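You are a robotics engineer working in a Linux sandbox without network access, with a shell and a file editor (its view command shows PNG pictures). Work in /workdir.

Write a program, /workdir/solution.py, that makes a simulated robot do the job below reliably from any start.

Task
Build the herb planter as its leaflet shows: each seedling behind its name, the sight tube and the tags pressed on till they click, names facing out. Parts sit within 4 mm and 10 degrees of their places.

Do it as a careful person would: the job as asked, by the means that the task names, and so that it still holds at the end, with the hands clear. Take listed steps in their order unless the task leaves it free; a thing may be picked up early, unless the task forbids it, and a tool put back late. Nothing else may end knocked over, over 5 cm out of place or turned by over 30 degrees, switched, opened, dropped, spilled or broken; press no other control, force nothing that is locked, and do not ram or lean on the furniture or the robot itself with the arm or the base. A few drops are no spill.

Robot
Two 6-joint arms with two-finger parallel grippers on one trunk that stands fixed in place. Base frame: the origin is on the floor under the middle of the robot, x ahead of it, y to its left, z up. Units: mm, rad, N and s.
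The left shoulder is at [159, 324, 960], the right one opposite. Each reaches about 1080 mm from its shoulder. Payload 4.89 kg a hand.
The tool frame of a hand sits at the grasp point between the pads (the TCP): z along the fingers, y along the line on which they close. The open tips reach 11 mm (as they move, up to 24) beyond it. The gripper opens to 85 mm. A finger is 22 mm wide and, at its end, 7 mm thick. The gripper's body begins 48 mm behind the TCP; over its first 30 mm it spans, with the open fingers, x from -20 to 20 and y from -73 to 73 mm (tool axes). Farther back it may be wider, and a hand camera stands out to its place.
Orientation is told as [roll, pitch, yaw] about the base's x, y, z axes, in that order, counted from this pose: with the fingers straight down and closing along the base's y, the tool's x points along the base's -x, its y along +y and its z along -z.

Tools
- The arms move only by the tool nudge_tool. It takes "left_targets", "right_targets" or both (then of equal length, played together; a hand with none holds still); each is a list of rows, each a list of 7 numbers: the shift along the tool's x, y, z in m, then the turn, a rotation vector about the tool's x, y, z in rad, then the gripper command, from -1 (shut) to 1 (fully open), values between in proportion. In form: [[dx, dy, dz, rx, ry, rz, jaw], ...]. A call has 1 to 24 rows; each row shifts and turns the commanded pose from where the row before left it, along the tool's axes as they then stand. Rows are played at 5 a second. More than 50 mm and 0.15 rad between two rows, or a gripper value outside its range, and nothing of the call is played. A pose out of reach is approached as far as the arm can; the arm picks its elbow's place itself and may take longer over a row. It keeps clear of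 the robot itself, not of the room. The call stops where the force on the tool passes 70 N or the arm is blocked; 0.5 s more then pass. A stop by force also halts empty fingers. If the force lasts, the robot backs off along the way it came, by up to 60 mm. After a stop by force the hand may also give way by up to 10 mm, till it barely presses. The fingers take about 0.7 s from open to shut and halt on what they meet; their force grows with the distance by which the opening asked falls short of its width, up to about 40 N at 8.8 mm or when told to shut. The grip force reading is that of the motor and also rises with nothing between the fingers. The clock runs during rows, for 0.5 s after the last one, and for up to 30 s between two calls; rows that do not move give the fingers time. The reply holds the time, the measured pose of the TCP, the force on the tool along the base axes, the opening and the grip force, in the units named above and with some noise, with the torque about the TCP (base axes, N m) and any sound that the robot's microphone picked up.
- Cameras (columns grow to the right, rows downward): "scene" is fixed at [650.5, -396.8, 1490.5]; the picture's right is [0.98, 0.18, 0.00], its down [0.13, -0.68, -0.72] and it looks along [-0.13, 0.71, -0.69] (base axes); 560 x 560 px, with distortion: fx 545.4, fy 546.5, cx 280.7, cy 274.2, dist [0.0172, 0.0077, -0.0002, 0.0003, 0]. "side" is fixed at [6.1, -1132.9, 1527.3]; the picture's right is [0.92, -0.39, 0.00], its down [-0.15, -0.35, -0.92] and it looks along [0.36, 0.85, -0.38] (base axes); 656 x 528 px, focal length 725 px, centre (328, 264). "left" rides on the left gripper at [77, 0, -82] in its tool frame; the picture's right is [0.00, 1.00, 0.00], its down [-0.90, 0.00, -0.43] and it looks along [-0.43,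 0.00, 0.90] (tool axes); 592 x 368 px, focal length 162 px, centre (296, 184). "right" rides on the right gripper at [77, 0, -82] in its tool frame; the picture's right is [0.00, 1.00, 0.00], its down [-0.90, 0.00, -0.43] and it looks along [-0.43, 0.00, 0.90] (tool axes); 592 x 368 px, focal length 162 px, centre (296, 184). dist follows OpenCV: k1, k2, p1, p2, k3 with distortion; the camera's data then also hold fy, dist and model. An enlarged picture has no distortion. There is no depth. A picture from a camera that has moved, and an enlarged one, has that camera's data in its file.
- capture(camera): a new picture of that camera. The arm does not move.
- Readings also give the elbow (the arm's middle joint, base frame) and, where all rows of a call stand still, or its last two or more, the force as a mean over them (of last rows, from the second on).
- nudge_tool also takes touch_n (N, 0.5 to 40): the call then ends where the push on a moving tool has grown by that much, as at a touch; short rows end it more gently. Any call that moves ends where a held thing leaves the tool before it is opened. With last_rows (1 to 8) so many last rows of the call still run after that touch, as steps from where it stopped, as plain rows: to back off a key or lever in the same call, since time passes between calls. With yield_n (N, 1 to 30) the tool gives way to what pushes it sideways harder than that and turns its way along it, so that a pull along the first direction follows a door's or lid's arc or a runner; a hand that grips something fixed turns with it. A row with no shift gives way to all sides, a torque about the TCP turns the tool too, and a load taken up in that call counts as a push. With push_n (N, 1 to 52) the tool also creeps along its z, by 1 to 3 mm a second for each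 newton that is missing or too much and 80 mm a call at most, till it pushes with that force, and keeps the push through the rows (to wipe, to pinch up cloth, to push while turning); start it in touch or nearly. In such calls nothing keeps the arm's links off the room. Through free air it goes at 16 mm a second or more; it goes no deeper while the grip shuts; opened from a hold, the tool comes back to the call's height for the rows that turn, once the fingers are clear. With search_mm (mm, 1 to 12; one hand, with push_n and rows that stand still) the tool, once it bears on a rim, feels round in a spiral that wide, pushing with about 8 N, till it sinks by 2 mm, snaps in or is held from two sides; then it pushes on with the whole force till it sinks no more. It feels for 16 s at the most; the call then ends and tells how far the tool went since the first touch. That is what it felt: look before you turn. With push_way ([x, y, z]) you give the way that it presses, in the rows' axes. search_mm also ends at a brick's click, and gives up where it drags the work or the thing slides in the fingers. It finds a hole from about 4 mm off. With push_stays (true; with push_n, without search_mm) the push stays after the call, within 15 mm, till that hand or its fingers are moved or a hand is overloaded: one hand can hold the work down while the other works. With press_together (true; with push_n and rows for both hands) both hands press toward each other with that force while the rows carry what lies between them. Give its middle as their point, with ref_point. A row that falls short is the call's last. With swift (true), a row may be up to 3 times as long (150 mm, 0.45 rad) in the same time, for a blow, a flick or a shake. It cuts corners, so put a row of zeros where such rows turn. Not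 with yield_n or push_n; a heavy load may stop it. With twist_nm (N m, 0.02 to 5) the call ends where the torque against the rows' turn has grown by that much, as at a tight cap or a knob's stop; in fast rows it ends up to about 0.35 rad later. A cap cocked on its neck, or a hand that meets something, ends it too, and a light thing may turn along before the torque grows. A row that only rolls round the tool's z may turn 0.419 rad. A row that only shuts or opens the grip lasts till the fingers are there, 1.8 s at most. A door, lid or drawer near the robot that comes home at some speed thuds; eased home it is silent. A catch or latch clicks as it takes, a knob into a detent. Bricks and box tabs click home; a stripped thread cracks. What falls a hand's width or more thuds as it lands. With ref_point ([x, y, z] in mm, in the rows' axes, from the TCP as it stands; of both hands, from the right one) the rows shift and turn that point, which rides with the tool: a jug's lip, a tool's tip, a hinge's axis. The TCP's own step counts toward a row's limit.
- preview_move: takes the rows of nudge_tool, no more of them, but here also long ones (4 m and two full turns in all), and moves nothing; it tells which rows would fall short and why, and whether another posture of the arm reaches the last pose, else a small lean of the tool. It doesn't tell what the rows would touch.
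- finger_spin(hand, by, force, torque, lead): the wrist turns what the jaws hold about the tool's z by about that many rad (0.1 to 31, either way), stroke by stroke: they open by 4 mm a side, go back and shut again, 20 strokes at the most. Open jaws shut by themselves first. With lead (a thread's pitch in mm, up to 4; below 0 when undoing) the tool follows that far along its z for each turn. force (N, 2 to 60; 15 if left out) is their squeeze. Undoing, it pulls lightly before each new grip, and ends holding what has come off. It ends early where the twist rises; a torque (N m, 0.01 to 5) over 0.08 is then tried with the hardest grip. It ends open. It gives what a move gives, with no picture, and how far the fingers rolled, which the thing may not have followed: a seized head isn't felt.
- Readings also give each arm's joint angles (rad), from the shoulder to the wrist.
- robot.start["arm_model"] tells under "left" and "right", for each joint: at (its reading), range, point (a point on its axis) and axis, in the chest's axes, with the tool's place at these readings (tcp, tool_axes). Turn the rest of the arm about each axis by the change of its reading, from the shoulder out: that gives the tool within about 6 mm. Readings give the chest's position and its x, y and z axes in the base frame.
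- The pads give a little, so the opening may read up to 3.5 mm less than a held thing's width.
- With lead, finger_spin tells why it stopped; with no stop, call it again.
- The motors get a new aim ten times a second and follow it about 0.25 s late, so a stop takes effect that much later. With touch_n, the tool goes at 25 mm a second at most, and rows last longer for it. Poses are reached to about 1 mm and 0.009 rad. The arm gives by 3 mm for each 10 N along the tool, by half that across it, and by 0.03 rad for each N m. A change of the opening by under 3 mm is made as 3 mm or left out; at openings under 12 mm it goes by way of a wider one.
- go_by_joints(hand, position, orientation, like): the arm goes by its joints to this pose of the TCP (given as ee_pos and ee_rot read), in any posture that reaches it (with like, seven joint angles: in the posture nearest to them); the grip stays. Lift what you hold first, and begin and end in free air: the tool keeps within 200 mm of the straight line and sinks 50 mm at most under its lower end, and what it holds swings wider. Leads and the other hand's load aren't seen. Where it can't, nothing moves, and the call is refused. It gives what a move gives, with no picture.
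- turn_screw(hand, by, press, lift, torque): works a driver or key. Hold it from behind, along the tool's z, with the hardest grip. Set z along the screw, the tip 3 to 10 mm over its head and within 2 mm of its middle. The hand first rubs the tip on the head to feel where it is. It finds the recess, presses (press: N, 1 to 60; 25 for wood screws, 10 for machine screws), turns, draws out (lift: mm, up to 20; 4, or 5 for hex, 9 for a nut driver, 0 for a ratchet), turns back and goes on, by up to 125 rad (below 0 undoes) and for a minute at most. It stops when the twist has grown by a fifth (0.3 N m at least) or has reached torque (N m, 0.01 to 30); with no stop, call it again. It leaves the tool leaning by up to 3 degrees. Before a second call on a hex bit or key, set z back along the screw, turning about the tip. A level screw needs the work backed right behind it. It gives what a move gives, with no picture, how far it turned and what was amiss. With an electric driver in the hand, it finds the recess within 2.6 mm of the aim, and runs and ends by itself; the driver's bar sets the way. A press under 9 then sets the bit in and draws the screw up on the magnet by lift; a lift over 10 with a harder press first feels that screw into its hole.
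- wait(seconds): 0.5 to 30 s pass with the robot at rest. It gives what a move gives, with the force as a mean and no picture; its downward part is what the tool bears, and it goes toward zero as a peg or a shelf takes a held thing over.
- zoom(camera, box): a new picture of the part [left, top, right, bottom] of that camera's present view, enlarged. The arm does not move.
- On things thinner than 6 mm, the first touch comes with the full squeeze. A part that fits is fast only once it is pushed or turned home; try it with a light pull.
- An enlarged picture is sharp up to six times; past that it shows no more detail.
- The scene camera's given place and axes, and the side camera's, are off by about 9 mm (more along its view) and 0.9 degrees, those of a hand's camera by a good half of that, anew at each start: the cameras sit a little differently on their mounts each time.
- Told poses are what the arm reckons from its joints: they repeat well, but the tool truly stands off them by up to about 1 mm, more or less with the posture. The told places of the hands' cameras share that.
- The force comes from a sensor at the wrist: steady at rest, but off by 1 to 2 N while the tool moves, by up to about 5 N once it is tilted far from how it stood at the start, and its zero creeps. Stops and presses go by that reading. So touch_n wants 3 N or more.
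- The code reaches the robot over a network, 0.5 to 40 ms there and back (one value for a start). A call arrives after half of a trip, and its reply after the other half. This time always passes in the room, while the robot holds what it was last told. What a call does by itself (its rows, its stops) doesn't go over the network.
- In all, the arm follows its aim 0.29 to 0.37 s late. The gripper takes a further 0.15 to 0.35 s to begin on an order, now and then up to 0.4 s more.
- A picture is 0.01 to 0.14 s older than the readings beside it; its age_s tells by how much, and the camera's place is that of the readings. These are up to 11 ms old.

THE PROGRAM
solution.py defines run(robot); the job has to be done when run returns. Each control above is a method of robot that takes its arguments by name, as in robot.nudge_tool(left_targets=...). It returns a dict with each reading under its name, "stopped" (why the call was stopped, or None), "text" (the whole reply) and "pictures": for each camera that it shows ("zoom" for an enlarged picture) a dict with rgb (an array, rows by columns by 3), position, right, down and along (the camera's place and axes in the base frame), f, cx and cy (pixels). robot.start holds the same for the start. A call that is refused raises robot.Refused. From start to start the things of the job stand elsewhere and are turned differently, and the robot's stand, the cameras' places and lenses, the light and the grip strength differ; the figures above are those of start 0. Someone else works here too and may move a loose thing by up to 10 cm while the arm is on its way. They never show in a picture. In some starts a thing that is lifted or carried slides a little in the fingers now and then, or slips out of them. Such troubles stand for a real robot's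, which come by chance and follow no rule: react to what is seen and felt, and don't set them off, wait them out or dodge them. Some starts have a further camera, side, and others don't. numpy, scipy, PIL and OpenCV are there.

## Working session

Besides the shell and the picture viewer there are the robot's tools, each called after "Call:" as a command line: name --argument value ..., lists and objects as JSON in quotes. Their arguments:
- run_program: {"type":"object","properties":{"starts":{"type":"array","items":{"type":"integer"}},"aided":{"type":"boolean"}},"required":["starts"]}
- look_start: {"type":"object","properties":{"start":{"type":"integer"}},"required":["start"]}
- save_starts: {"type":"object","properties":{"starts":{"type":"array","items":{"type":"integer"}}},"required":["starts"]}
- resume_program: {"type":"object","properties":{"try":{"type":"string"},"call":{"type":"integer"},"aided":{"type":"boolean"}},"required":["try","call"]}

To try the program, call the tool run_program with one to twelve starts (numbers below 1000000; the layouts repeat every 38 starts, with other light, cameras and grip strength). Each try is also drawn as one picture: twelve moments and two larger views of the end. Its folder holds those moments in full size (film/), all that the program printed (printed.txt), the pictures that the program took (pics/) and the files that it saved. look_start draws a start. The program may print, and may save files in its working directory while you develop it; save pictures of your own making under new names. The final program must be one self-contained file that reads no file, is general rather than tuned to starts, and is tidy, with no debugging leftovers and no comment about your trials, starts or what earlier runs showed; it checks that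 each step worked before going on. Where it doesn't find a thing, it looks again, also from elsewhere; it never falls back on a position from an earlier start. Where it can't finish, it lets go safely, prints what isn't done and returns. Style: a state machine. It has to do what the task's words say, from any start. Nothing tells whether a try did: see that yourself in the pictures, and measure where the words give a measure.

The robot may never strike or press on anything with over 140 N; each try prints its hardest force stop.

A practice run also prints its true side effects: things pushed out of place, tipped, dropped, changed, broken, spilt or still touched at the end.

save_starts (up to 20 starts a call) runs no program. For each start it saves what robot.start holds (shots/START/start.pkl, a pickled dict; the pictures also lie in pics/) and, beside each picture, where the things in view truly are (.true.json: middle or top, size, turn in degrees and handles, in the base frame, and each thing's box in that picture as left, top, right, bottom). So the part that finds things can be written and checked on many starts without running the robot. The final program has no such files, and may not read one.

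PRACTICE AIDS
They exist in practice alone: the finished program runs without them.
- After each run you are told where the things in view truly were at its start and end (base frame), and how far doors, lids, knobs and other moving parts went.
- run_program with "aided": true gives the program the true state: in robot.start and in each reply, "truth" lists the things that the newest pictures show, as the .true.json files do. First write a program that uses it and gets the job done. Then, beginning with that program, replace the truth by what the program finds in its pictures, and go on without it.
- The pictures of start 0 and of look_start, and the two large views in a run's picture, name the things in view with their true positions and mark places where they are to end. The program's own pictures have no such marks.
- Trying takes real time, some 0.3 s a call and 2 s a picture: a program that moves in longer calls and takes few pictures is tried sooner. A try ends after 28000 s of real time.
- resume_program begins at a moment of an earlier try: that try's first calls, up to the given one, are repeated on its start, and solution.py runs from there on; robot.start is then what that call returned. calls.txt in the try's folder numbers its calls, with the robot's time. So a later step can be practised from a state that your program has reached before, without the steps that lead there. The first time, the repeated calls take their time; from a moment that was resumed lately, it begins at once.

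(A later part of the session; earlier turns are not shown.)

```bash
cd /workdir && cat src/a_geom.py src/b_kit.py
```

```text
import functools
import itertools

import cv2
import numpy as np
from scipy import ndimage
from scipy.spatial import cKDTree
from scipy.spatial.transform import Rotation

# ------------------------------------------------------------------ geometry
# Lengths are in mm and angles in rad. A pose is a 4 x 4 matrix.

rad = np.radians
UP = np.array([0.0, 0.0, 1.0])


def shift(x=0.0, y=0.0, z=0.0):
    pose = np.eye(4)
    pose[:3, 3] = x, y, z
    return pose


def spin(x=0.0, y=0.0, z=0.0):
    """The pose that turns by the rotation vector (x, y, z)."""
    pose = np.eye(4)
    pose[:3, :3] = cv2.Rodrigues(np.array([x, y, z], float))[0]
    return pose


def inverse(pose):
    back = np.eye(4)
    back[:3, :3] = pose[:3, :3].T
    back[:3, 3] = -pose[:3, 3] @ pose[:3, :3]
    return back


def apply(pose, points):
    return np.asarray(points, float) @ pose[:3, :3].T + pose[:3, 3]


def heading(vector):
    return float(np.arctan2(vector[1], vector[0]))


def wrap(angle):
    return (angle + np.pi) % (2 * np.pi) - np.pi


def rotation_vector(pose):
    return Rotation.from_matrix(pose[:3, :3]).as_rotvec()


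def angle_between(a, b):
    return float(np.arccos(np.clip(np.dot(a, b), -1, 1)))


def circle(radius, z, x=0.0, y=0.0, count=48):
    a = np.linspace(0, 2 * np.pi, count, endpoint=False)
    return np.stack([x + radius * np.cos(a), y + radius * np.sin(a), np.full(count, float(z))], 1)


class Round:
    """A convex solid of revolution, given by the (radius, z) corners of its profile."""

    def __init__(self, colour, *profile, x=0.0):
        self.colour, self.x = colour, x
        self.vertices = np.vstack([circle(r, z, x) for r, z in profile])
        self.radius = max(r for r, _ in profile)
        self.low, self.high = profile[0][1], profile[-1][1]

    def skin(self):
        levels = np.linspace(self.low, self.high, int((self.high - self.low) / 20) + 2)
        return np.vstack([circle(self.radius, z, self.x, count=10) for z in levels])

    def distance(self, p):
        side = np.hypot(p[:, 0] - self.x, p[:, 1]) - self.radius
        end = np.maximum(self.low - p[:, 2], p[:, 2] - self.high)
        return np.minimum(np.maximum(side, end), 0) + np.hypot(np.maximum(side, 0), np.maximum(end, 0))


class Block:
    """A box, given by its ranges along x, y and z."""

    def __init__(self, colour, *ranges):
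        self.colour = colour
        self.vertices = np.array(list(itertools.product(*ranges)), float)
        self.middle, self.half = np.mean(ranges, 1), np.ptp(ranges, axis=1) / 2

    def skin(self):
        return self.middle + list(itertools.product(*(np.linspace(-h, h, int(h / 10) + 2) for h in self.half)))

    def distance(self, p):
        d = np.abs(p - self.middle) - self.half
        return np.minimum(d.max(1), 0) + np.linalg.norm(np.maximum(d, 0), axis=1)


# ------------------------------------------------------------------- the kit
# A part's frame lies in the middle of its foot, with z up. On the trough and the
# deck x points to the float's end; the shelf and the names are on the -y side.

STATIONS = (-94.0, -28.0, 38.0)     # pegs and holes along the trough
GAUGE = 102.0                       # the float's ring and the deck's bushing
SHELF_PEGS = -55.3
HERBS = ("basil", "coriander", "chive")
TAGS = ("purple tag", "green tag", "yellow tag")


class Shape:
    """What a kind of part looks like and how it can rest on the table."""

    def __init__(self, pieces, rims=(), holes=(), lying=(), round_=True, body=None):
        self.pieces = pieces        # convex solids; those with no colour only hide things
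        self.body = body or pieces  # convex solids that the robot can bump into
        self.rims = rims            # further convex outlines that show from above, by their corners
        self.holes = np.array(holes, float).reshape(-1, 3)
        self.lying = [rad(a) for a in lying]
        self.round = round_
        self.solid = np.vstack([p.vertices for p in pieces if p.colour])
        self.middle = np.array([0, 0, self.solid[:, 2].max() / 2])
        corners = np.vstack([p.vertices for p in pieces])
        self.extent = np.linalg.norm(corners - self.middle, axis=1).max()
        self.colour = next(p.colour for p in pieces if p.colour)
        self.skin = np.vstack([p.skin() for p in self.body])

    def resting(self, x, y, level, yaw=0.0, tip=0.0):
        """The pose with the middle over (x, y), tipped about its x, lying on that level."""
        pose = shift(x, y) @ spin(z=yaw) @ spin(x=tip) @ shift(*-self.middle)
        return shift(z=level - apply(pose, self.solid)[:, 2].min()) @ pose


def make_shapes():
    opening = np.array([(-131.5, -31.5, 63.5), (131.5, -31.5, 63.5), (131.5, 31.5, 63.5), (-131.5, 31.5, 63.5)])
    shelf = Block("teal", (-122.1, 65.8), (-67.8, -34.7), (0, 8))
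    walls = [Block(None, (-134.7, 134.7), side, (0, 63.5)) for side in ((-34.7, -31.5), (31.5, 34.7))] \
        + [Block(None, end, (-34.7, 34.7), (0, 63.5)) for end in ((-134.7, -131.5), (131.5, 134.7))]
    pegs = [np.vstack([circle(3.8, foot, x, y), circle(3.8, top - 0.9, x, y), circle(2.9, top, x, y)])
            for x in STATIONS for y, foot, top in ((0, 7.8, 25), (SHELF_PEGS, 8, 20))]
    pegs += [peg[-48:] for peg in pegs] + [circle(13.6, 14, GAUGE), circle(17, 14, GAUGE)]
    seedling = Shape([Round("dark", (15.5, 0), (17.8, 11), (17.8, 55)), Round(None, (8, 55), (22, 72), (22, 102))],
                     lying=[90])
    shapes = {
        "trough": Shape([Block("teal", (-134.7, 134.7), (-34.7, 34.7), (0, 63.5)), shelf],
                        rims=[opening, *pegs], round_=False, body=walls + [shelf]),
        "deck": Shape([Block("wood", (-130.9, 130.9), (-30.9, 30.9), (0, 13.3)),
                       Round(None, (8.5, 13.3), (8.5, 22.3), x=GAUGE)],
                      rims=[circle(22.4, 13.3, x) for x in STATIONS] + [circle(8.5, 22.3, GAUGE), circle(5.3, 22.3, GAUGE)],
                      holes=[(x, 0, 5) for x in STATIONS], round_=False),
        "wick": Shape([Round("dark", (10.9, 0), (10.9, 24.9))], rims=[circle(4.4, 24.9), circle(10.9, 24.9)], lying=[90]),
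        "float": Shape([Round("red", (3.3, 20.3), (3.3, 84.5)), Round("white", (13, 0), (13, 20.3))], lying=[90, 98.5]),
        "tube": Shape([Round("dark", (13.4, 0), (13.4, 9.3)), Round("dark", (12.2, 40.4), (12.2, 45.8))],
                      lying=[91.7], body=[Round(None, (13.4, 0), (13.4, 45.8))]),
        "pot": Shape([Round("clay", (20.8, 0), (22.5, 39.1)), Round("clay", (25.9, 39.1), (25.9, 49.7))],
                     rims=[circle(18.65, 49.7), circle(25.9, 49.7)], lying=[82.6]),
    }
    shapes.update({herb: seedling for herb in HERBS})
    for tag in TAGS:
        colour = tag.split()[0]
        shapes[tag] = Shape([Round(colour, (9.5, 0), (9.5, 14.2)), Block(colour, (-24.5, 24.5), (-2.3, 2.3), (14.5, 33.8))],
                            lying=[108], round_=False)
    return shapes


SHAPES = make_shapes()
KIT = {"wick": 3, "float": 1, "deck": 1, "tube": 1, "pot": 3, **{kind: 1 for kind in HERBS + TAGS}}


class Part:
    def __init__(self, kind, pose, score=1.0):
        self.kind, self.shape, self.pose, self.score = kind, SHAPES[kind], pose, score

    @property
    def middle(self):
        return apply(self.pose, self.shape.middle)

    @property
    def upright(self):
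        return self.pose[2, 2] > 0.9

    def distance(self, points):
        local = apply(inverse(self.pose), points)
        return np.min([piece.distance(local) for piece in self.shape.pieces], 0)

    def gap(self, points):
        local = apply(inverse(self.pose), points)
        return np.min([piece.distance(local) for piece in self.shape.body], 0)


# ------------------------------------------------------------------ the hand

TOOL_DOWN = np.diag([-1.0, 1.0, -1.0, 1.0])
CAMERA_IN_TOOL = np.array([[0, -0.9024, -0.431, 77], [1, 0, 0, 0], [0, -0.431, 0.9024, -82], [0, 0, 0, 1]])
CAMERA_SIZE = np.array([592.0, 368.0])
CAMERA_FOCUS = 161.6
FULL_OPENING = 85.0


def tip_reach(opening):
    """How far the fingertips reach beyond the TCP; they swing on links."""
    return np.sqrt(57.5 ** 2 - (opening / 2 - 5.7) ** 2) - 33.2


def finger_links(opening):
    """The bars of one finger as (y, z) of both ends, half thickness and half width."""
    y, tip = opening / 2, tip_reach(opening)
    knuckle = np.interp(opening, (0, 36, 60, 85), (56.6, 62, 64, 63.7)), np.interp(opening, (0, 85), (-63, -89))
    return [((y + 3.5, tip - 3.5), (y + 3.5, tip - 36), 3.5, 11),
            ((y + 10, tip - 10), (y + 10, tip - 40), 3.5, 7),
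            ((y + 8.5, tip - 45), (y + 27, tip - 51), 6, 14),
            ((y + 27, tip - 51), knuckle, 6, 14),
            ((y + 8.5, tip - 45), (13.3, -79), 6, 19.5)]


def hand_solids(opening):
    """Convex pieces of the fingers and the palm in the tool's frame."""
    solids = [Block(None, (-20, 20), (-30, 30), (-75, -48)).vertices]
    for *ends, thick, wide in finger_links(opening):
        bar = np.array([(x, y + dy, z + dz) for y, z in ends for x in (-wide, wide)
                        for dy in (-thick, thick) for dz in (-thick, thick)])
        solids += [bar, bar * (1, -1, 1)]
    return solids




@functools.lru_cache(None)
def hand_balls(opening):
    """Rows of (x, y, z, radius) that fill the gripper and its camera, in the tool's frame."""
    balls = [(x, opening / 2 + y, tip_reach(opening), 0) for x in (-11, 11) for y in (0, 7)]
    for start, end, thick, wide in finger_links(opening):
        along = np.linspace(start, end, int(np.hypot(*np.subtract(end, start)) / (1.8 * thick)) + 2)
        across = np.linspace(thick - wide, wide - thick, int((wide - thick) / (1.1 * thick)) + 2)
        balls += [(x, y, z, thick) for y, z in along for x in across]
    balls += [(0, 12, -66, 20), (0, 15, -100, 32), (-43, 7, -95, 16), (-43, 7, -110, 16)]
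    balls += [(x, -y, z, r) for x, y, z, r in balls]
    return np.array(balls + [(0, 0, -122, 40), (50, 0, -112, 13), (77, 0, -100, 21)], float)
```

```bash
cd /workdir && cat src/c_vision.py
```

```text
# -------------------------------------------------------------------- seeing

def ramp(value, zero, one):
    return np.clip((value - zero) / (one - zero), 0, 1)


# How much a pixel looks like a colour, from log(R/G), log(B/G) and the log of its
# brightness, all taken relative to the table top.
COLOURS = {
    "teal": lambda r, b, l: ramp(r, -0.03, -0.12) * ramp(b, -0.42, -0.28) * ramp(b, 0.6, 0.4),
    "green": lambda r, b, l: ramp(r, -0.04, -0.16) * ramp(b, -0.2, -0.36),
    "blue": lambda r, b, l: ramp(r, -0.05, -0.2) * ramp(b, 0.3, 0.5),
    "wood": lambda r, b, l: ramp(b, -0.16, -0.28) * ramp(b, -0.72, -0.58) * ramp(r, 0.03, 0.1) * ramp(r, 0.55, 0.42)
    * ramp(l, -1.7, -1.2),
    "yellow": lambda r, b, l: ramp(b, -0.48, -0.64) * ramp(r, -0.12, 0) * ramp(r, 0.5, 0.38) * ramp(l, -1.7, -1.3),
    "purple": lambda r, b, l: ramp(r, 0.13, 0.27) * ramp(b, 0.04, 0.18) * ramp(l, -2.4, -1.9),
    "clay": lambda r, b, l: ramp(r, 0.38, 0.58) * ramp(b, 0.05, -0.2),
    "red": lambda r, b, l: ramp(r, 0.35, 0.7) * ramp(b + 0.1 * r, -0.36, -0.22) * ramp(b, 0.25, 0.1),
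    "dark": lambda r, b, l: ramp(l, -0.7, -1.25) * ramp(r, -0.16, -0.02) * ramp(r, 0.55, 0.38),
    "pale": lambda r, b, l: ramp(np.abs(r - 0.04), 0.2, 0.12) * ramp(np.abs(b), 0.27, 0.17) * ramp(l, -1.2, -0.85),
    "print": lambda r, b, l: np.maximum(ramp(l, -0.9, -1.4), ramp(r, -0.05, -0.2)),
}
SEEN = 0.4      # a part is there if this share of its edges shows


def sample(image, pixels):
    """Bilinear samples of an image at an array of (column, row) places."""
    flat = pixels.reshape(-1, 2).astype(np.float32)
    padded = np.vstack([flat, np.zeros((-len(flat) % 512, 2), np.float32)]).reshape(-1, 512, 2)
    values = cv2.remap(image, padded, None, cv2.INTER_LINEAR, borderMode=cv2.BORDER_REPLICATE)
    return values.reshape(-1, *image.shape[2:])[:len(flat)].reshape(pixels.shape[:-1] + image.shape[2:])


class Camera:
    """What is learnt about the hand camera: its place on the mount and its colour cast."""

    def __init__(self):
        self.mount = np.eye(4)
        self.white = np.ones(3)


class View:
    """One picture of the hand camera."""

    def __init__(self, picture, camera, opening):
        self.camera, self.opening = camera, opening
        self.rgb = cv2.GaussianBlur(picture["rgb"].astype(np.float32), (0, 0), 0.7)
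        self.size = np.array(self.rgb.shape[1::-1])
        self.focus, self.centre = picture["f"], np.array([picture["cx"], picture["cy"]]) - 0.5
        self.told = shift(*picture["position"])
        axes = np.stack([picture["right"], picture["down"], picture["along"]], 1)
        self.told[:3, :3] = Rotation.from_matrix(axes).as_matrix()
        self.tool = self.told @ inverse(CAMERA_IN_TOOL)
        self.tints, self.fingers = {}, None

    def log(self):
        return np.log(cv2.GaussianBlur(self.rgb, (0, 0), 0.5) / self.camera.white + 0.04).astype(np.float32)

    @property
    def pose(self):
        return self.told @ self.camera.mount

    def project(self, points):
        """The pixels of points and how many pixels a millimetre takes there."""
        local = apply(inverse(self.pose), points)
        scale = self.focus / np.maximum(local[..., 2], 5.0)
        return local[..., :2] * scale[..., None] + self.centre, scale

    def ground(self, pixels, level):
        """Where the rays of pixels meet a level."""
        pose = self.pose
        rays = np.c_[(pixels - self.centre) / self.focus, np.ones(len(pixels))] @ pose[:3, :3].T
        return pose[:3, 3] + rays * ((level - pose[2, 3]) / np.minimum(rays[:, 2:], -1e-3))

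    def tint(self, colour):
        if colour not in self.tints:
            red, green, blue = self.log.transpose(2, 0, 1)
            self.tints[colour] = COLOURS[colour](red - green, blue - green, np.log(np.exp(self.log).mean(2)))
        return self.tints[colour]

    def cover(self, solids, grow=0.0):
        """A mask of convex solids, each given by its vertices, grown by some millimetres."""
        mask = np.zeros(self.rgb.shape[:2], np.uint8)
        for vertices in solids:
            pixels, scale = self.project(vertices)
            if scale.min() < self.focus / 6:
                hull = cv2.convexHull(np.round(np.clip(pixels, -9000, 9000)).astype(np.int32))
                cv2.fillConvexPoly(mask, hull, 1)
                if grow:
                    cv2.polylines(mask, [hull], True, 1, int(np.clip(2 * grow * scale.min(), 1, 60)))
        return mask

    def shows(self, pixels):
        """Which pixels lie in the picture, clear of the fingers."""
        if self.fingers is None:
            self.fingers = self.cover([apply(self.tool, solid) for solid in hand_solids(self.opening)], 1.0)
        inside = ((pixels > 3) & (pixels < self.size - 4)).all(-1)
        index = np.clip(np.round(pixels), 0, self.size - 1).astype(int)
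        return inside & (self.fingers[index[..., 1], index[..., 0]] == 0)

    def sees(self, points, others):
        """Which points have none of some parts between them and the camera."""
        toward = self.pose[:3, 3] - points
        toward /= np.linalg.norm(toward, axis=1, keepdims=True)
        rays = (points[:, None] + np.arange(4, 170, 4.0)[:, None] * toward[:, None]).reshape(-1, 3)
        hit = np.zeros(len(rays), bool)
        for other in others:
            near = ((rays - other.middle) ** 2).sum(1) < (other.shape.extent + 2) ** 2
            if near.any():
                hit[near] |= other.gap(rays[near]) < 1.2
        return ~hit.reshape(len(points), -1).any(1)


def trace(view, vertices, pose, spacing):
    """Points along the outline of a convex solid, in its own frame, and their outward normals in the picture."""
    pixels, scale = view.project(apply(pose, vertices))
    start = cv2.convexHull(pixels.astype(np.float32), returnPoints=False)[:, 0]
    end = np.roll(start, -1)
    sides = pixels[end] - pixels[start]
    lengths = np.maximum(np.linalg.norm(sides, axis=1), 1e-9)
    way = np.r_[0, np.cumsum(lengths)]
    marks = np.linspace(0, way[-1], int(np.clip(way[-1] / max(spacing * scale.mean(), 2), 16, 300)), endpoint=False)
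    side = np.searchsorted(way, marks, "right") - 1
    share = ((marks - way[side]) / lengths[side])[:, None]
    normals = sides[side][:, ::-1] * (1, -1) / lengths[side][:, None]
    return vertices[start[side]] * (1 - share) + vertices[end[side]] * share, normals


def outlines(view, shape, pose, spacing, rims=False, others=()):
    """The visible edges of a shape, as a list of (points, normals, colour inside or None)."""
    edges = []
    eye = apply(inverse(pose), view.pose[:3, 3])
    sources = [(piece, piece.vertices) for piece in shape.pieces if piece.colour]
    if rims:
        sources += [(None, rim) for rim in shape.rims if eye[2] > rim[0, 2] + 20]
    for piece, vertices in sources:
        points, normals = trace(view, vertices, pose, spacing)
        keep = np.ones(len(points), bool)
        pixels = view.project(apply(pose, points))[0]
        for other in shape.pieces:
            in_front = np.linalg.norm(other.vertices.mean(0) - eye) < np.linalg.norm(vertices.mean(0) - eye)
            if piece and other is not piece and (other.colour == piece.colour or in_front):
                hull = cv2.convexHull(view.project(apply(pose, other.vertices))[0].astype(np.float32))[:, 0]
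                sides = np.roll(hull, -1, 0) - hull
                offsets = pixels[:, None] - hull
                depth = (sides[:, 0] * offsets[..., 1] - sides[:, 1] * offsets[..., 0])
                keep &= (depth / np.maximum(np.linalg.norm(sides, axis=1), 1e-9)).min(1) < -1.5
        screens = [*others, Part("trough", pose)] if shape is SHAPES["trough"] and not piece else others
        keep &= ((pixels > -60) & (pixels < view.size + 60)).all(1) | (not rims)
        if len(screens) and keep.any():
            keep[keep] = view.sees(apply(pose, points[keep]), screens)
        if keep.any():
            colour = piece.colour if piece and piece.colour in COLOURS else None
            edges.append((points[keep], normals[keep], colour))
    return edges


def match(view, shape, pose, offsets, slack, others=()):
    """How well the shape's outline borders its colour when shifted by each offset; nan where it isn't in view."""
    total, seen, count = np.zeros(len(offsets)), np.zeros(len(offsets)), 0
    for points, normals, colour in outlines(view, shape, pose, max(3.0, shape.extent / 12), False, others):
        if colour:
            pixels, scale = view.project(apply(pose, points) + offsets[:, None])
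            step = normals * np.maximum(slack * scale, 1.5)[..., None]
            inner = normals * np.maximum(min(slack, 2.2) * scale, 1.5)[..., None] if shape.extent < 100 else step
            visible = view.shows(pixels + step) & view.shows(pixels - inner)
            tint = view.tint(colour)
            total += ((sample(tint, pixels - inner) - sample(tint, pixels + step)) * visible).sum(1)
            seen += visible.sum(1)
            count += len(points)
    score = total / np.maximum(seen, 1)
    if len(shape.holes) and not len(others):
        pixels = view.project(apply(pose, shape.holes) + offsets[:, None])[0]
        score -= (sample(view.tint(shape.colour), pixels) * view.shows(pixels)).mean(1) / 2
    return np.where(seen > max(0.4 * count, 6), score, np.nan)


def sharpness(view, shape, pose, offsets, slack, others=()):
    """Like match, but finer: the share of all of the shape's edges that lie on an edge in the picture."""
    total, seen = np.zeros(len(offsets)), np.zeros(len(offsets))
    for points, normals, colour in outlines(view, shape, pose, min(3.0, shape.extent / 15), True, others):
        pixels, scale = view.project(apply(pose, points) + offsets[:, None])
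        step = normals * np.maximum(slack * scale, 1.2)[..., None]
        visible = view.shows(pixels + step) & view.shows(pixels - step)
        edge = ramp(np.linalg.norm(sample(view.log, pixels + step) - sample(view.log, pixels - step), axis=2), 0.08, 0.5)
        if colour:
            edge *= 0.2 + 0.8 * sample(view.tint(colour), pixels - 2.5 * step)
        total += (edge * visible).sum(1)
        seen += visible.sum(1)
    return np.where(seen >= 12, total / np.maximum(seen, max(0.8 * seen.max(), 1)), np.nan)


def grid(radius, step):
    line = np.arange(-round(radius / step), round(radius / step) + 1) * step
    return np.array([(x, y, 0.0) for x in line for y in line])


def search(views, shape, poses, offsets, slack, others=()):
    """The best of some poses, each tried at all offsets, and its score: the mean of its best views."""
    best = (-1.0, poses[0])
    for pose in poses:
        scores = np.array([(match if slack > 1 else sharpness)(view, shape, pose, offsets, slack, others) for view in views])
        ranked = -np.sort(-scores, 0)[:3]
        count = np.isfinite(ranked).sum(0)
        doubt = np.where(count < min(2, len(views)), 0.15, 0.0)
        score = np.nansum(ranked, 0) / np.maximum(count, 1) - doubt
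        index = score.argmax()
        if score[index] > best[0]:
            best = (score[index], shift(*offsets[index]) @ pose)
    return best


def evidence(views, part, others=()):
    """The share of a part's edges that the pictures show where its pose puts them."""
    return search(views, part.shape, [part.pose], np.zeros((1, 3)), 0.8, others)[0]


def find_edges(view, part, reach, others):
    """Pairs each outline point with the clearest edge within reach mm across it."""
    found = []
    spacing, others = min(2.5, part.shape.extent / 25), [other for other in others if other is not part]
    for points, normals, colour in outlines(view, part.shape, part.pose, spacing, reach <= 1.5, others):
        pixels, scale = view.project(apply(part.pose, points))
        margin = normals * (0.6 * scale[:, None] + 1)
        keep = view.shows(pixels + margin) & view.shows(pixels - margin)
        if keep.sum() < 3 or (colour is None and reach > 1.5):
            continue
        points, normals, pixels, scale = points[keep], normals[keep], pixels[keep], scale[keep]
        half = int(np.clip(2 * reach * np.median(scale), 3, 90))
        steps = np.arange(-half - 6, half + 7) / 2
        line = pixels[:, None] + normals[:, None] * steps[:, None]
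        profile = sample(view.rgb, line) / view.camera.white
        slope = np.linalg.norm(profile[:, 8:-4] - profile[:, 4:-8], axis=2)
        contrast = slope / (np.linalg.norm(profile[:, 8:-4] + profile[:, 4:-8], axis=2) / 2 + 0.15)
        border = np.ones(slope.shape)
        if colour:
            tint = sample(view.tint(colour), line)
            border = np.clip(tint[:, :-12] - tint[:, 12:] if reach > 1.5 else 0.3 + tint[:, :-12], 0.02, 1)
        peak = np.zeros(slope.shape, bool)
        peak[:, 1:-1] = (slope[:, 1:-1] >= slope[:, :-2]) & (slope[:, 1:-1] > slope[:, 2:])
        merit = np.sqrt(contrast) * border * peak * view.shows(line[:, 6:-6]) * (1 - 0.3 * np.abs(steps[6:-6]) / steps[-7])
        rows, index = np.arange(len(points)), np.clip(merit.argmax(1), 1, slope.shape[1] - 2)
        before, top, after = (slope[rows, index + k] for k in (-1, 0, 1))
        fine = np.clip((before - after) / (2 * np.minimum(before - 2 * top + after, -1e-6)), -0.5, 0.5)
        targets = pixels + normals * (steps[6:-6][index] + fine / 2)[:, None]
        weights = ramp(contrast[rows, index], 0.025, 0.12) * ramp(border[rows, index], 0.05, 0.5) * (merit.max(1) > 0)
        found.append((points, normals, targets, weights, np.full(len(points), colour is not None)))
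    return [np.concatenate(column) for column in zip(*found)]


def fit(views, parts, place, spread, reaches, others=()):
    """Fits outlines to edges. place(x) sets the poses from the unknowns x, whose likely sizes are spread.

    Returns x and the share of the coloured outline that lies on an edge in the end."""
    spread = np.asarray(spread, float)
    x, share = np.zeros(len(spread)), 0.0
    place(x)
    for reach in reaches:
        pairs = [(view, part, find_edges(view, part, reach, others)) for view in views for part in parts]
        pairs = [pair for pair in pairs if pair[2]]
        if not pairs:
            return x, 0.0
        weights, coloured = (np.concatenate([edges[k] for _, _, edges in pairs]) for k in (3, 4))

        def errors(values):
            place(values)
            rows = []
            for view, part, (points, normals, targets, _, _) in pairs:
                pixels, scale = view.project(apply(part.pose, points))
                rows.append(((pixels - targets) * normals).sum(1) / scale)
            return np.concatenate(rows)

        error = errors(x)
        slopes = np.stack([(errors(x + 1e-3 * spread * e) - error) / 1e-3 for e in np.eye(len(x))], 1)
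        change = np.zeros(len(x))
        for width in reach * np.array([1.0, 0.6, 0.4, 0.25, 0.25]):
            trust = 0.5 * weights / (1 + ((error + slopes @ change) / width) ** 2) ** 2
            weighted = slopes.T * trust
            change = -np.linalg.solve(weighted @ slopes + np.eye(len(x)), weighted @ error + x / spread)
        x = x + change * spread
        share = float(((np.abs(errors(x)) < 0.7) & (weights > 0.3))[coloured].mean()) if coloured.any() else 0.0
    return x, share


def turn_about(part, pose, dx, dy, dz=0.0, yaw=0.0):
    """A pose shifted in the base frame and turned about the upright through the part's middle."""
    middle = apply(pose, part.shape.middle)
    return shift(*(middle + (dx, dy, dz))) @ spin(z=yaw) @ shift(*-middle) @ pose


def refine(views, part, others=(), reaches=(3, 2, 1.2, 1.0), rise=0.01):
    """Fits a resting part's place and heading, and its height if it may rise; returns the share of outline found."""
    start = part.pose

    def place(x):
        part.pose = turn_about(part, start, *x)

    turns = not (part.shape.round and part.upright)
    return fit(views, [part], place, (10, 10, rise, 0.3 if turns else 1e-6), reaches, others)[1]


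def calibrate(views, camera, parts, level):
    """Finds the camera's place on its mount and the table's height from views of the same parts."""
    starts = [part.pose for part in parts]

    def place(x):
        camera.mount = shift(*x[:3]) @ spin(*x[3:6])
        for k, (part, start) in enumerate(zip(parts, starts)):
            dx, dy, yaw = x[7 + 3 * k:10 + 3 * k]
            part.pose = turn_about(part, start, dx, dy, x[6], yaw)

    spread = [6] * 3 + [0.015] * 3 + [3] + [20, 20, 0.1] * len(parts)
    x, share = fit(views, parts, place, spread, (20, 14, 9, 6, 4, 2.5, 1.5, 1.2, 1.0, 1.0), parts)
    return level + x[6], share




def track(views, part, others, radius=8, turn=10, rise=0.01):
    """Finds a part again close to where it is thought to be; tells whether it is there."""
    others = [other for other in others if other is not part]
    count = 0 if part.shape.round and part.upright else int(np.ceil(rad(turn) * part.shape.extent / 1.5))
    poses = [turn_about(part, part.pose, 0, 0, 0, rad(turn) * k / max(count, 1)) for k in range(-count, count + 1)]
    found = Part(part.kind, search(views, part.shape, poses, grid(radius, 0.8), 0.8, others)[1])
    refine(views, found, others, (1.3, 1.0, 0.8), rise)
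    part.score = evidence(views, found, others)
    if part.score > SEEN:
        part.pose = found.pose
    return part.score > SEEN


def in_hand(view, part, held, others):
    """Where a part sits in the fingers, as its pose in the tool's frame; None if that isn't seen.

    It was last known at held, and may have slid down or swung about the closing line since."""
    tool = view.tool
    others = [other for other in others if other is not part]
    pivot = tool @ shift(z=tip_reach(view.opening) - 8)
    angles = np.array([0, -3, 3, -6, 6, -10, 10, -15, 15, -20, 20])
    slides = np.array([side * tool[:3, 1] - depth * UP for side in (0, -0.8, 0.8) for depth in np.arange(-4.0, 17)])
    tried = [search([view], part.shape, [pivot @ spin(y=rad(a)) @ inverse(pivot) @ tool @ held], slides, 0.8, others)
             for a in angles]
    start = tried[np.argmax([score for score, _ in tried] - 0.03 * np.sqrt(np.abs(angles)))][1]
    found = Part(part.kind, None)

    def place(x):
        found.pose = shift(z=x[0]) @ pivot @ shift(x[1], x[2]) @ spin(*x[3:]) @ inverse(pivot) @ start

    fit([view], [found], place, (1.5, 0.25, 0.7, 0.002, 0.02, 0.002), (1.3, 1.0, 0.8), others)
    part.score = evidence([view], found, others)
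    return inverse(tool) @ found.pose if part.score > SEEN else None


def lettering(view, tag):
    """Which face of a tag the camera sees, -1 or 1 along its y, and how much of it is white print."""
    eye = apply(inverse(tag.pose), view.pose[:3, 3])
    face = np.sign(eye[1])
    x, z = np.meshgrid(np.arange(-18, 18, 0.3), np.arange(18, 30, 0.3))
    pixels = view.project(apply(tag.pose, np.stack([x, np.full(x.shape, 2.3 * face), z], -1)))[0]
    weakest = (sample(view.rgb, pixels) / view.camera.white).min(-1).astype(np.float32) + 0.05
    ground = cv2.morphologyEx(weakest, cv2.MORPH_OPEN, np.ones((13, 13)))
    seen = view.shows(pixels)
    if seen.mean() < 0.5 or abs(eye[1]) < 0.25 * np.linalg.norm(eye):
        return face, None
    return face, float((weakest / ground > 1.3)[seen].mean())
```

```bash
cd /workdir && cat src/d_survey.py
```

```text
# ------------------------------------------------------------- the work place

SHEET = Block(None, (-5, 302), (-213, 213), (-6, 2))
SHEET_STAND = Block(None, (15, 250), (-213, 213), (0, 30))
SHEET_SLOPE = spin(y=rad(-62))
SHEET_DRAWING = Shape([Block("print", (36, 84), (-190.5, -13), (0, 0)), Block("print", (12.5, 36), (-145.5, -20.5), (0, 0))])


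class Room:
    """The table, the walls behind and beside it, and the leaflet on its stand."""

    def __init__(self, front, left, level):
        self.front, self.left, self.level = front, left, level
        self.leaflet = shift(front + 403, left - 330, level)    # the middle of its lower edge
        self.clutter = None                                     # points on things that are no part of the kit

    def distance(self, points):
        local = apply(inverse(self.leaflet), points)
        sheet = SHEET.distance(apply(inverse(SHEET_SLOPE), local))
        mount = np.hypot(np.maximum(points[:, 0] - 215, 0), np.maximum(points[:, 2] - 810, 0))
        gaps = np.min([sheet, SHEET_STAND.distance(local), mount,
                       self.left + 12 - points[:, 1], self.front + 680 - points[:, 0]], 0)
        if self.clutter is not None:
            near = (points[:, 1] < self.clutter.maxes[1] + 70) & (points[:, 2] < self.clutter.maxes[2] + 70)
            gaps[near] = np.minimum(gaps[near], self.clutter.query(points[near], distance_upper_bound=80)[0] - 3)
        return gaps

    def holds(self, points, margin=0.0):
        """Which points lie over the kit's part of the table, off the leaflet."""
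        points = np.atleast_2d(points)
        x, y = points[:, 0] - self.front, self.left - points[:, 1]
        local = apply(inverse(self.leaflet), points)
        under_leaflet = (local[:, 0] > -margin) & (np.abs(local[:, 1]) < 205 + margin)
        return (x > margin) & (x < 540 - margin) & (y > margin) & (y < 700 - margin) & ~under_leaflet


def plan_view(view, image, xs, ys, level):
    """An image as it lies on a level, rows along x and columns along y; nan where it isn't seen."""
    x, y = np.meshgrid(xs, ys, indexing="ij")
    pixels = view.project(np.stack([x, y, np.full(x.shape, level)], -1))[0]
    seen = view.shows(pixels)
    values = sample(image, pixels)
    return np.where(seen if values.ndim == 2 else seen[..., None], values, np.nan)


def find_table(view, level):
    """The table's front and left edges from its wooden border; also sets the camera's white."""
    top = plan_view(view, view.rgb, np.arange(480, 700, 5), np.arange(-100, 500, 5), level)
    view.camera.white = np.nanpercentile(top.reshape(-1, 3), 65, axis=0)
    xs, ys = np.arange(200, 900, 2.0), np.arange(-200, 950, 2.0)
    wood = np.nan_to_num(plan_view(view, view.tint("wood"), xs, ys, level))
    pale = np.nan_to_num(plan_view(view, view.tint("pale"), xs, ys, level))
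    ahead = (ys > -100) & (ys < 480)
    border, inside = wood[:, ahead].mean(1), pale[:, ahead].mean(1)
    rows = range(8, len(xs) - 130)
    merits = [border[i - 6:i].mean() + inside[i:i + 20].mean() - inside[i - 6:i].mean() for i in rows]
    row = rows[int(np.argmax(merits))]
    border = wood[row:row + 130].mean(0)
    columns = range(int(np.searchsorted(ys, 400)), len(ys) - 8)
    contrasts = [border[i:i + 5].mean() - border[i - 8:i - 1].mean() for i in columns]
    column = columns[int(np.argmax(contrasts))]
    if max(merits) < 0.9 or max(contrasts) < 0.15:
        return None
    return Room(xs[row] - 15, ys[column] + 14, level)


def find_leaflet(views, room):
    """Places the leaflet by its drawing of the planter from above; tells whether that was seen."""
    score, pose = search(views, SHEET_DRAWING, [room.leaflet @ SHEET_SLOPE], grid(66, 3), 3.0)
    if score > 0.15:
        room.leaflet = shift(*pose[:3, 3])
    return score > 0.15


def seeds(views, room, colour, height, size):
    """Places on the table where a patch of a colour, at least size mm thick, is seen."""
    places = []
    for view in views:
        scale = view.focus / (view.pose[2, 3] - room.level)
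        mask = (view.tint(colour) > 0.5).astype(np.uint8)
        depth = cv2.distanceTransform(mask, cv2.DIST_L2, 3)
        window = int(12 * scale) * 2 + 1
        tops = (depth >= ndimage.maximum_filter(depth, window)) & (depth > size * scale / 2)
        pixels = np.argwhere(tops)[:, ::-1].astype(float)
        pixels = pixels[view.shows(pixels)]
        points = view.ground(pixels, room.level + height)
        places += list(points[room.holds(points, -10)])
    kept = []
    for place in places:
        if all(np.linalg.norm(place - other) > 12 for other in kept):
            kept.append(place)
    return kept


def find_board(views, room, kind):
    """The trough or the deck: the biggest patch of its colour, then its outline, either way round."""
    shape = SHAPES[kind]
    xs, ys = room.front + np.arange(18, 400, 3.0), room.left - np.arange(18, 690, 3.0)
    level = room.level + shape.middle[2]
    layers = np.nan_to_num([plan_view(view, view.tint(shape.colour), xs, ys, level) for view in views])
    mask = ndimage.binary_closing(layers.max(0) > 0.5, iterations=2)
    mask = ndimage.binary_opening(ndimage.binary_fill_holes(mask), iterations=4)
    labels, count = ndimage.label(mask)
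    if not count:
        return None
    cells = np.argwhere(labels == 1 + np.bincount(labels.ravel())[1:].argmax())
    points = np.c_[xs[cells[:, 0]], ys[cells[:, 1]]]
    x, y = points.mean(0)
    yaw = heading(np.linalg.svd(points - (x, y), full_matrices=False)[2][0])
    ways = []
    for half in (0, np.pi):
        poses = [shape.resting(x, y, room.level, yaw + half + rad(a)) for a in (-6, -3, 0, 3, 6)]
        score, pose = search(views, shape, poses, grid(32, 4), 5.0)
        way = Part(kind, pose)
        refine(views, way, (), (6, 4, 2.5, 1.3, 1.0))
        way.score = score + evidence(views, way)
        if score > 0.35:
            ways.append(way)
    return max(ways, key=lambda way: way.score, default=None)


def attitudes(shape, place, level, lying):
    """The poses that a part may rest in at a place: standing, or on its side."""
    if not lying:
        return [shape.resting(*place[:2], level, yaw) for yaw in ([0] if shape.round else np.arange(12) * np.pi / 12)]
    return [shape.resting(*place[:2], level, yaw, tip) for yaw in np.arange(18) * np.pi / 9 for tip in shape.lying]


def locate(views, room, kind, place, lying, radius=21):
    """The best fitting part of a kind near a place."""
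    shape = SHAPES[kind]
    near = [view for view in views if view.shows(view.project(np.array([*place[:2], room.level + 15]))[0])]
    if not near:
        return None
    score, pose = search(near, shape, attitudes(shape, place, room.level, lying), grid(radius, 3), 2.5)
    if score < 0.25:
        return None
    part = Part(kind, pose)
    turns = (0,) if shape.round and not lying else (-8, -4, 0, 4, 8)
    poses = [turn_about(part, pose, 0, 0, 0, rad(a)) for a in turns]
    part.score, part.pose = search(near, shape, poses, grid(3, 1), 1.6)
    return part


def foliage(views, part):
    """How much purple leaf, green, and broad green leaf a seedling shows, as shares of its crown's outline."""
    shares = []
    for view in views:
        crown = apply(part.pose, np.vstack([circle(13, 72), circle(15, 98)]))
        pixels, scale = view.project(crown)
        if view.shows(pixels).mean() > 0.9:
            zone = view.cover([crown]) > 0
            green = (view.tint("green") > 0.5).astype(np.uint8)
            lit = green & (view.rgb[..., 1] > 0.5 * view.camera.white[1])
            shares.append([view.tint("purple")[zone].mean(), green[zone].mean(), lit[zone].mean()])
    return np.median(shares, 0) if shares else np.zeros(3)


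SEEDS = {"wick": (13, 10), "tube": (20, 4), "float": (50, 3), "pot": (35, 8), "seedling": (28, 12), "tag": (12, 3)}


def find_parts(views, room, wanted, fixed):
    """Looks for the wanted numbers of parts of each kind, off the fixed parts."""
    def candidates(kind, lying):
        family = "seedling" if kind in HERBS else kind.split()[-1]
        height, size = SEEDS[family]
        places = seeds(views, room, SHAPES[kind].colour, min(height, 15) if lying else height, size)
        places = [p for p in places if all(other.distance(p[None])[0] > 0 for other in fixed)]
        if lying:
            places = [p for p in places if all(other.score < 0.7 or other.distance(p[None])[0] > 3 for other in taken)]
        parts = [locate(views, room, kind, place, lying, 30 if family in ("seedling", "float", "pot") else 21)
                 for place in places]
        return [part for part in parts if part and part.score > 0.42 and room.holds(part.middle)[0]]

    def choose(pool):
        chosen, left = [], dict(counts)
        for part in sorted(pool, key=lambda p: -p.score):
            core = apply(part.pose, part.shape.solid * (0.6, 0.6, 1))
            if left[part.kind] and all(other.distance(core).min() > 0 and np.linalg.norm(other.middle - part.middle) > 20
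                                       for other in chosen + list(fixed)):
                chosen.append(part)
                left[part.kind] -= 1
        return chosen

    herbs = [herb for herb in HERBS if wanted.get(herb)]
    counts = {kind: count for kind, count in wanted.items() if count and kind not in HERBS and kind != "deck"}
    if herbs:
        counts[herbs[0]] = len(herbs)
    pool = [part for kind in counts for part in candidates(kind, False)]
    taken = choose(pool)
    for kind, count in counts.items():
        if sum(part.kind == kind and part.score > 0.7 for part in taken) < count or kind in TAGS + ("tube",):
            pool += candidates(kind, True)
    taken = choose(pool)
    for part in taken:
        refine(views, part, taken + list(fixed))
    name_seedlings(views, [part for part in taken if part.kind in HERBS], herbs)
    return taken


def name_seedlings(views, seedlings, herbs):
    """Basil is purple, coriander has broad light leaves and chives have thin dark ones."""
    merits = []
    for seedling in seedlings:
        purple, green, broad = foliage(views, seedling)
        merits.append({"basil": 2 * purple - green, "coriander": green / 2 + 2 * (broad - 0.2),
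                       "chive": green / 2 - 2 * (broad - 0.2)})
    names = max(itertools.permutations(herbs, len(seedlings)), key=lambda order: sum(m[h] for m, h in zip(merits, order)))
    for seedling, name in zip(seedlings, names):
        seedling.kind = name


def find_clutter(views, room, parts):
    """Points that look solid in every view and belong to no known part, such as the kit next door."""
    xs, ys = room.front + np.arange(0, 520, 4.0), room.left - np.arange(480, 860, 4.0)
    solid = [cv2.dilate(np.max([view.tint(c) for c in ("green", "blue", "red", "dark", "purple", "teal")], 0),
                        np.ones((3, 3))) for view in views]
    points = []
    for height in np.arange(8, 130, 8.0):
        layers = np.array([plan_view(view, image, xs, ys, room.level + height) for view, image in zip(views, solid)])
        seen = np.isfinite(layers).sum(0)
        cells = np.argwhere((seen >= 2) & ((layers > 0.4).sum(0) == seen))
        points.append(np.c_[xs[cells[:, 0]], ys[cells[:, 1]], np.full(len(cells), room.level + height)])
    points = np.vstack(points)
    for part in parts:
        points = points[part.distance(points) > 14]
    points = points[room.distance(points) > 10]
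    return cKDTree(points) if len(points) else None
```

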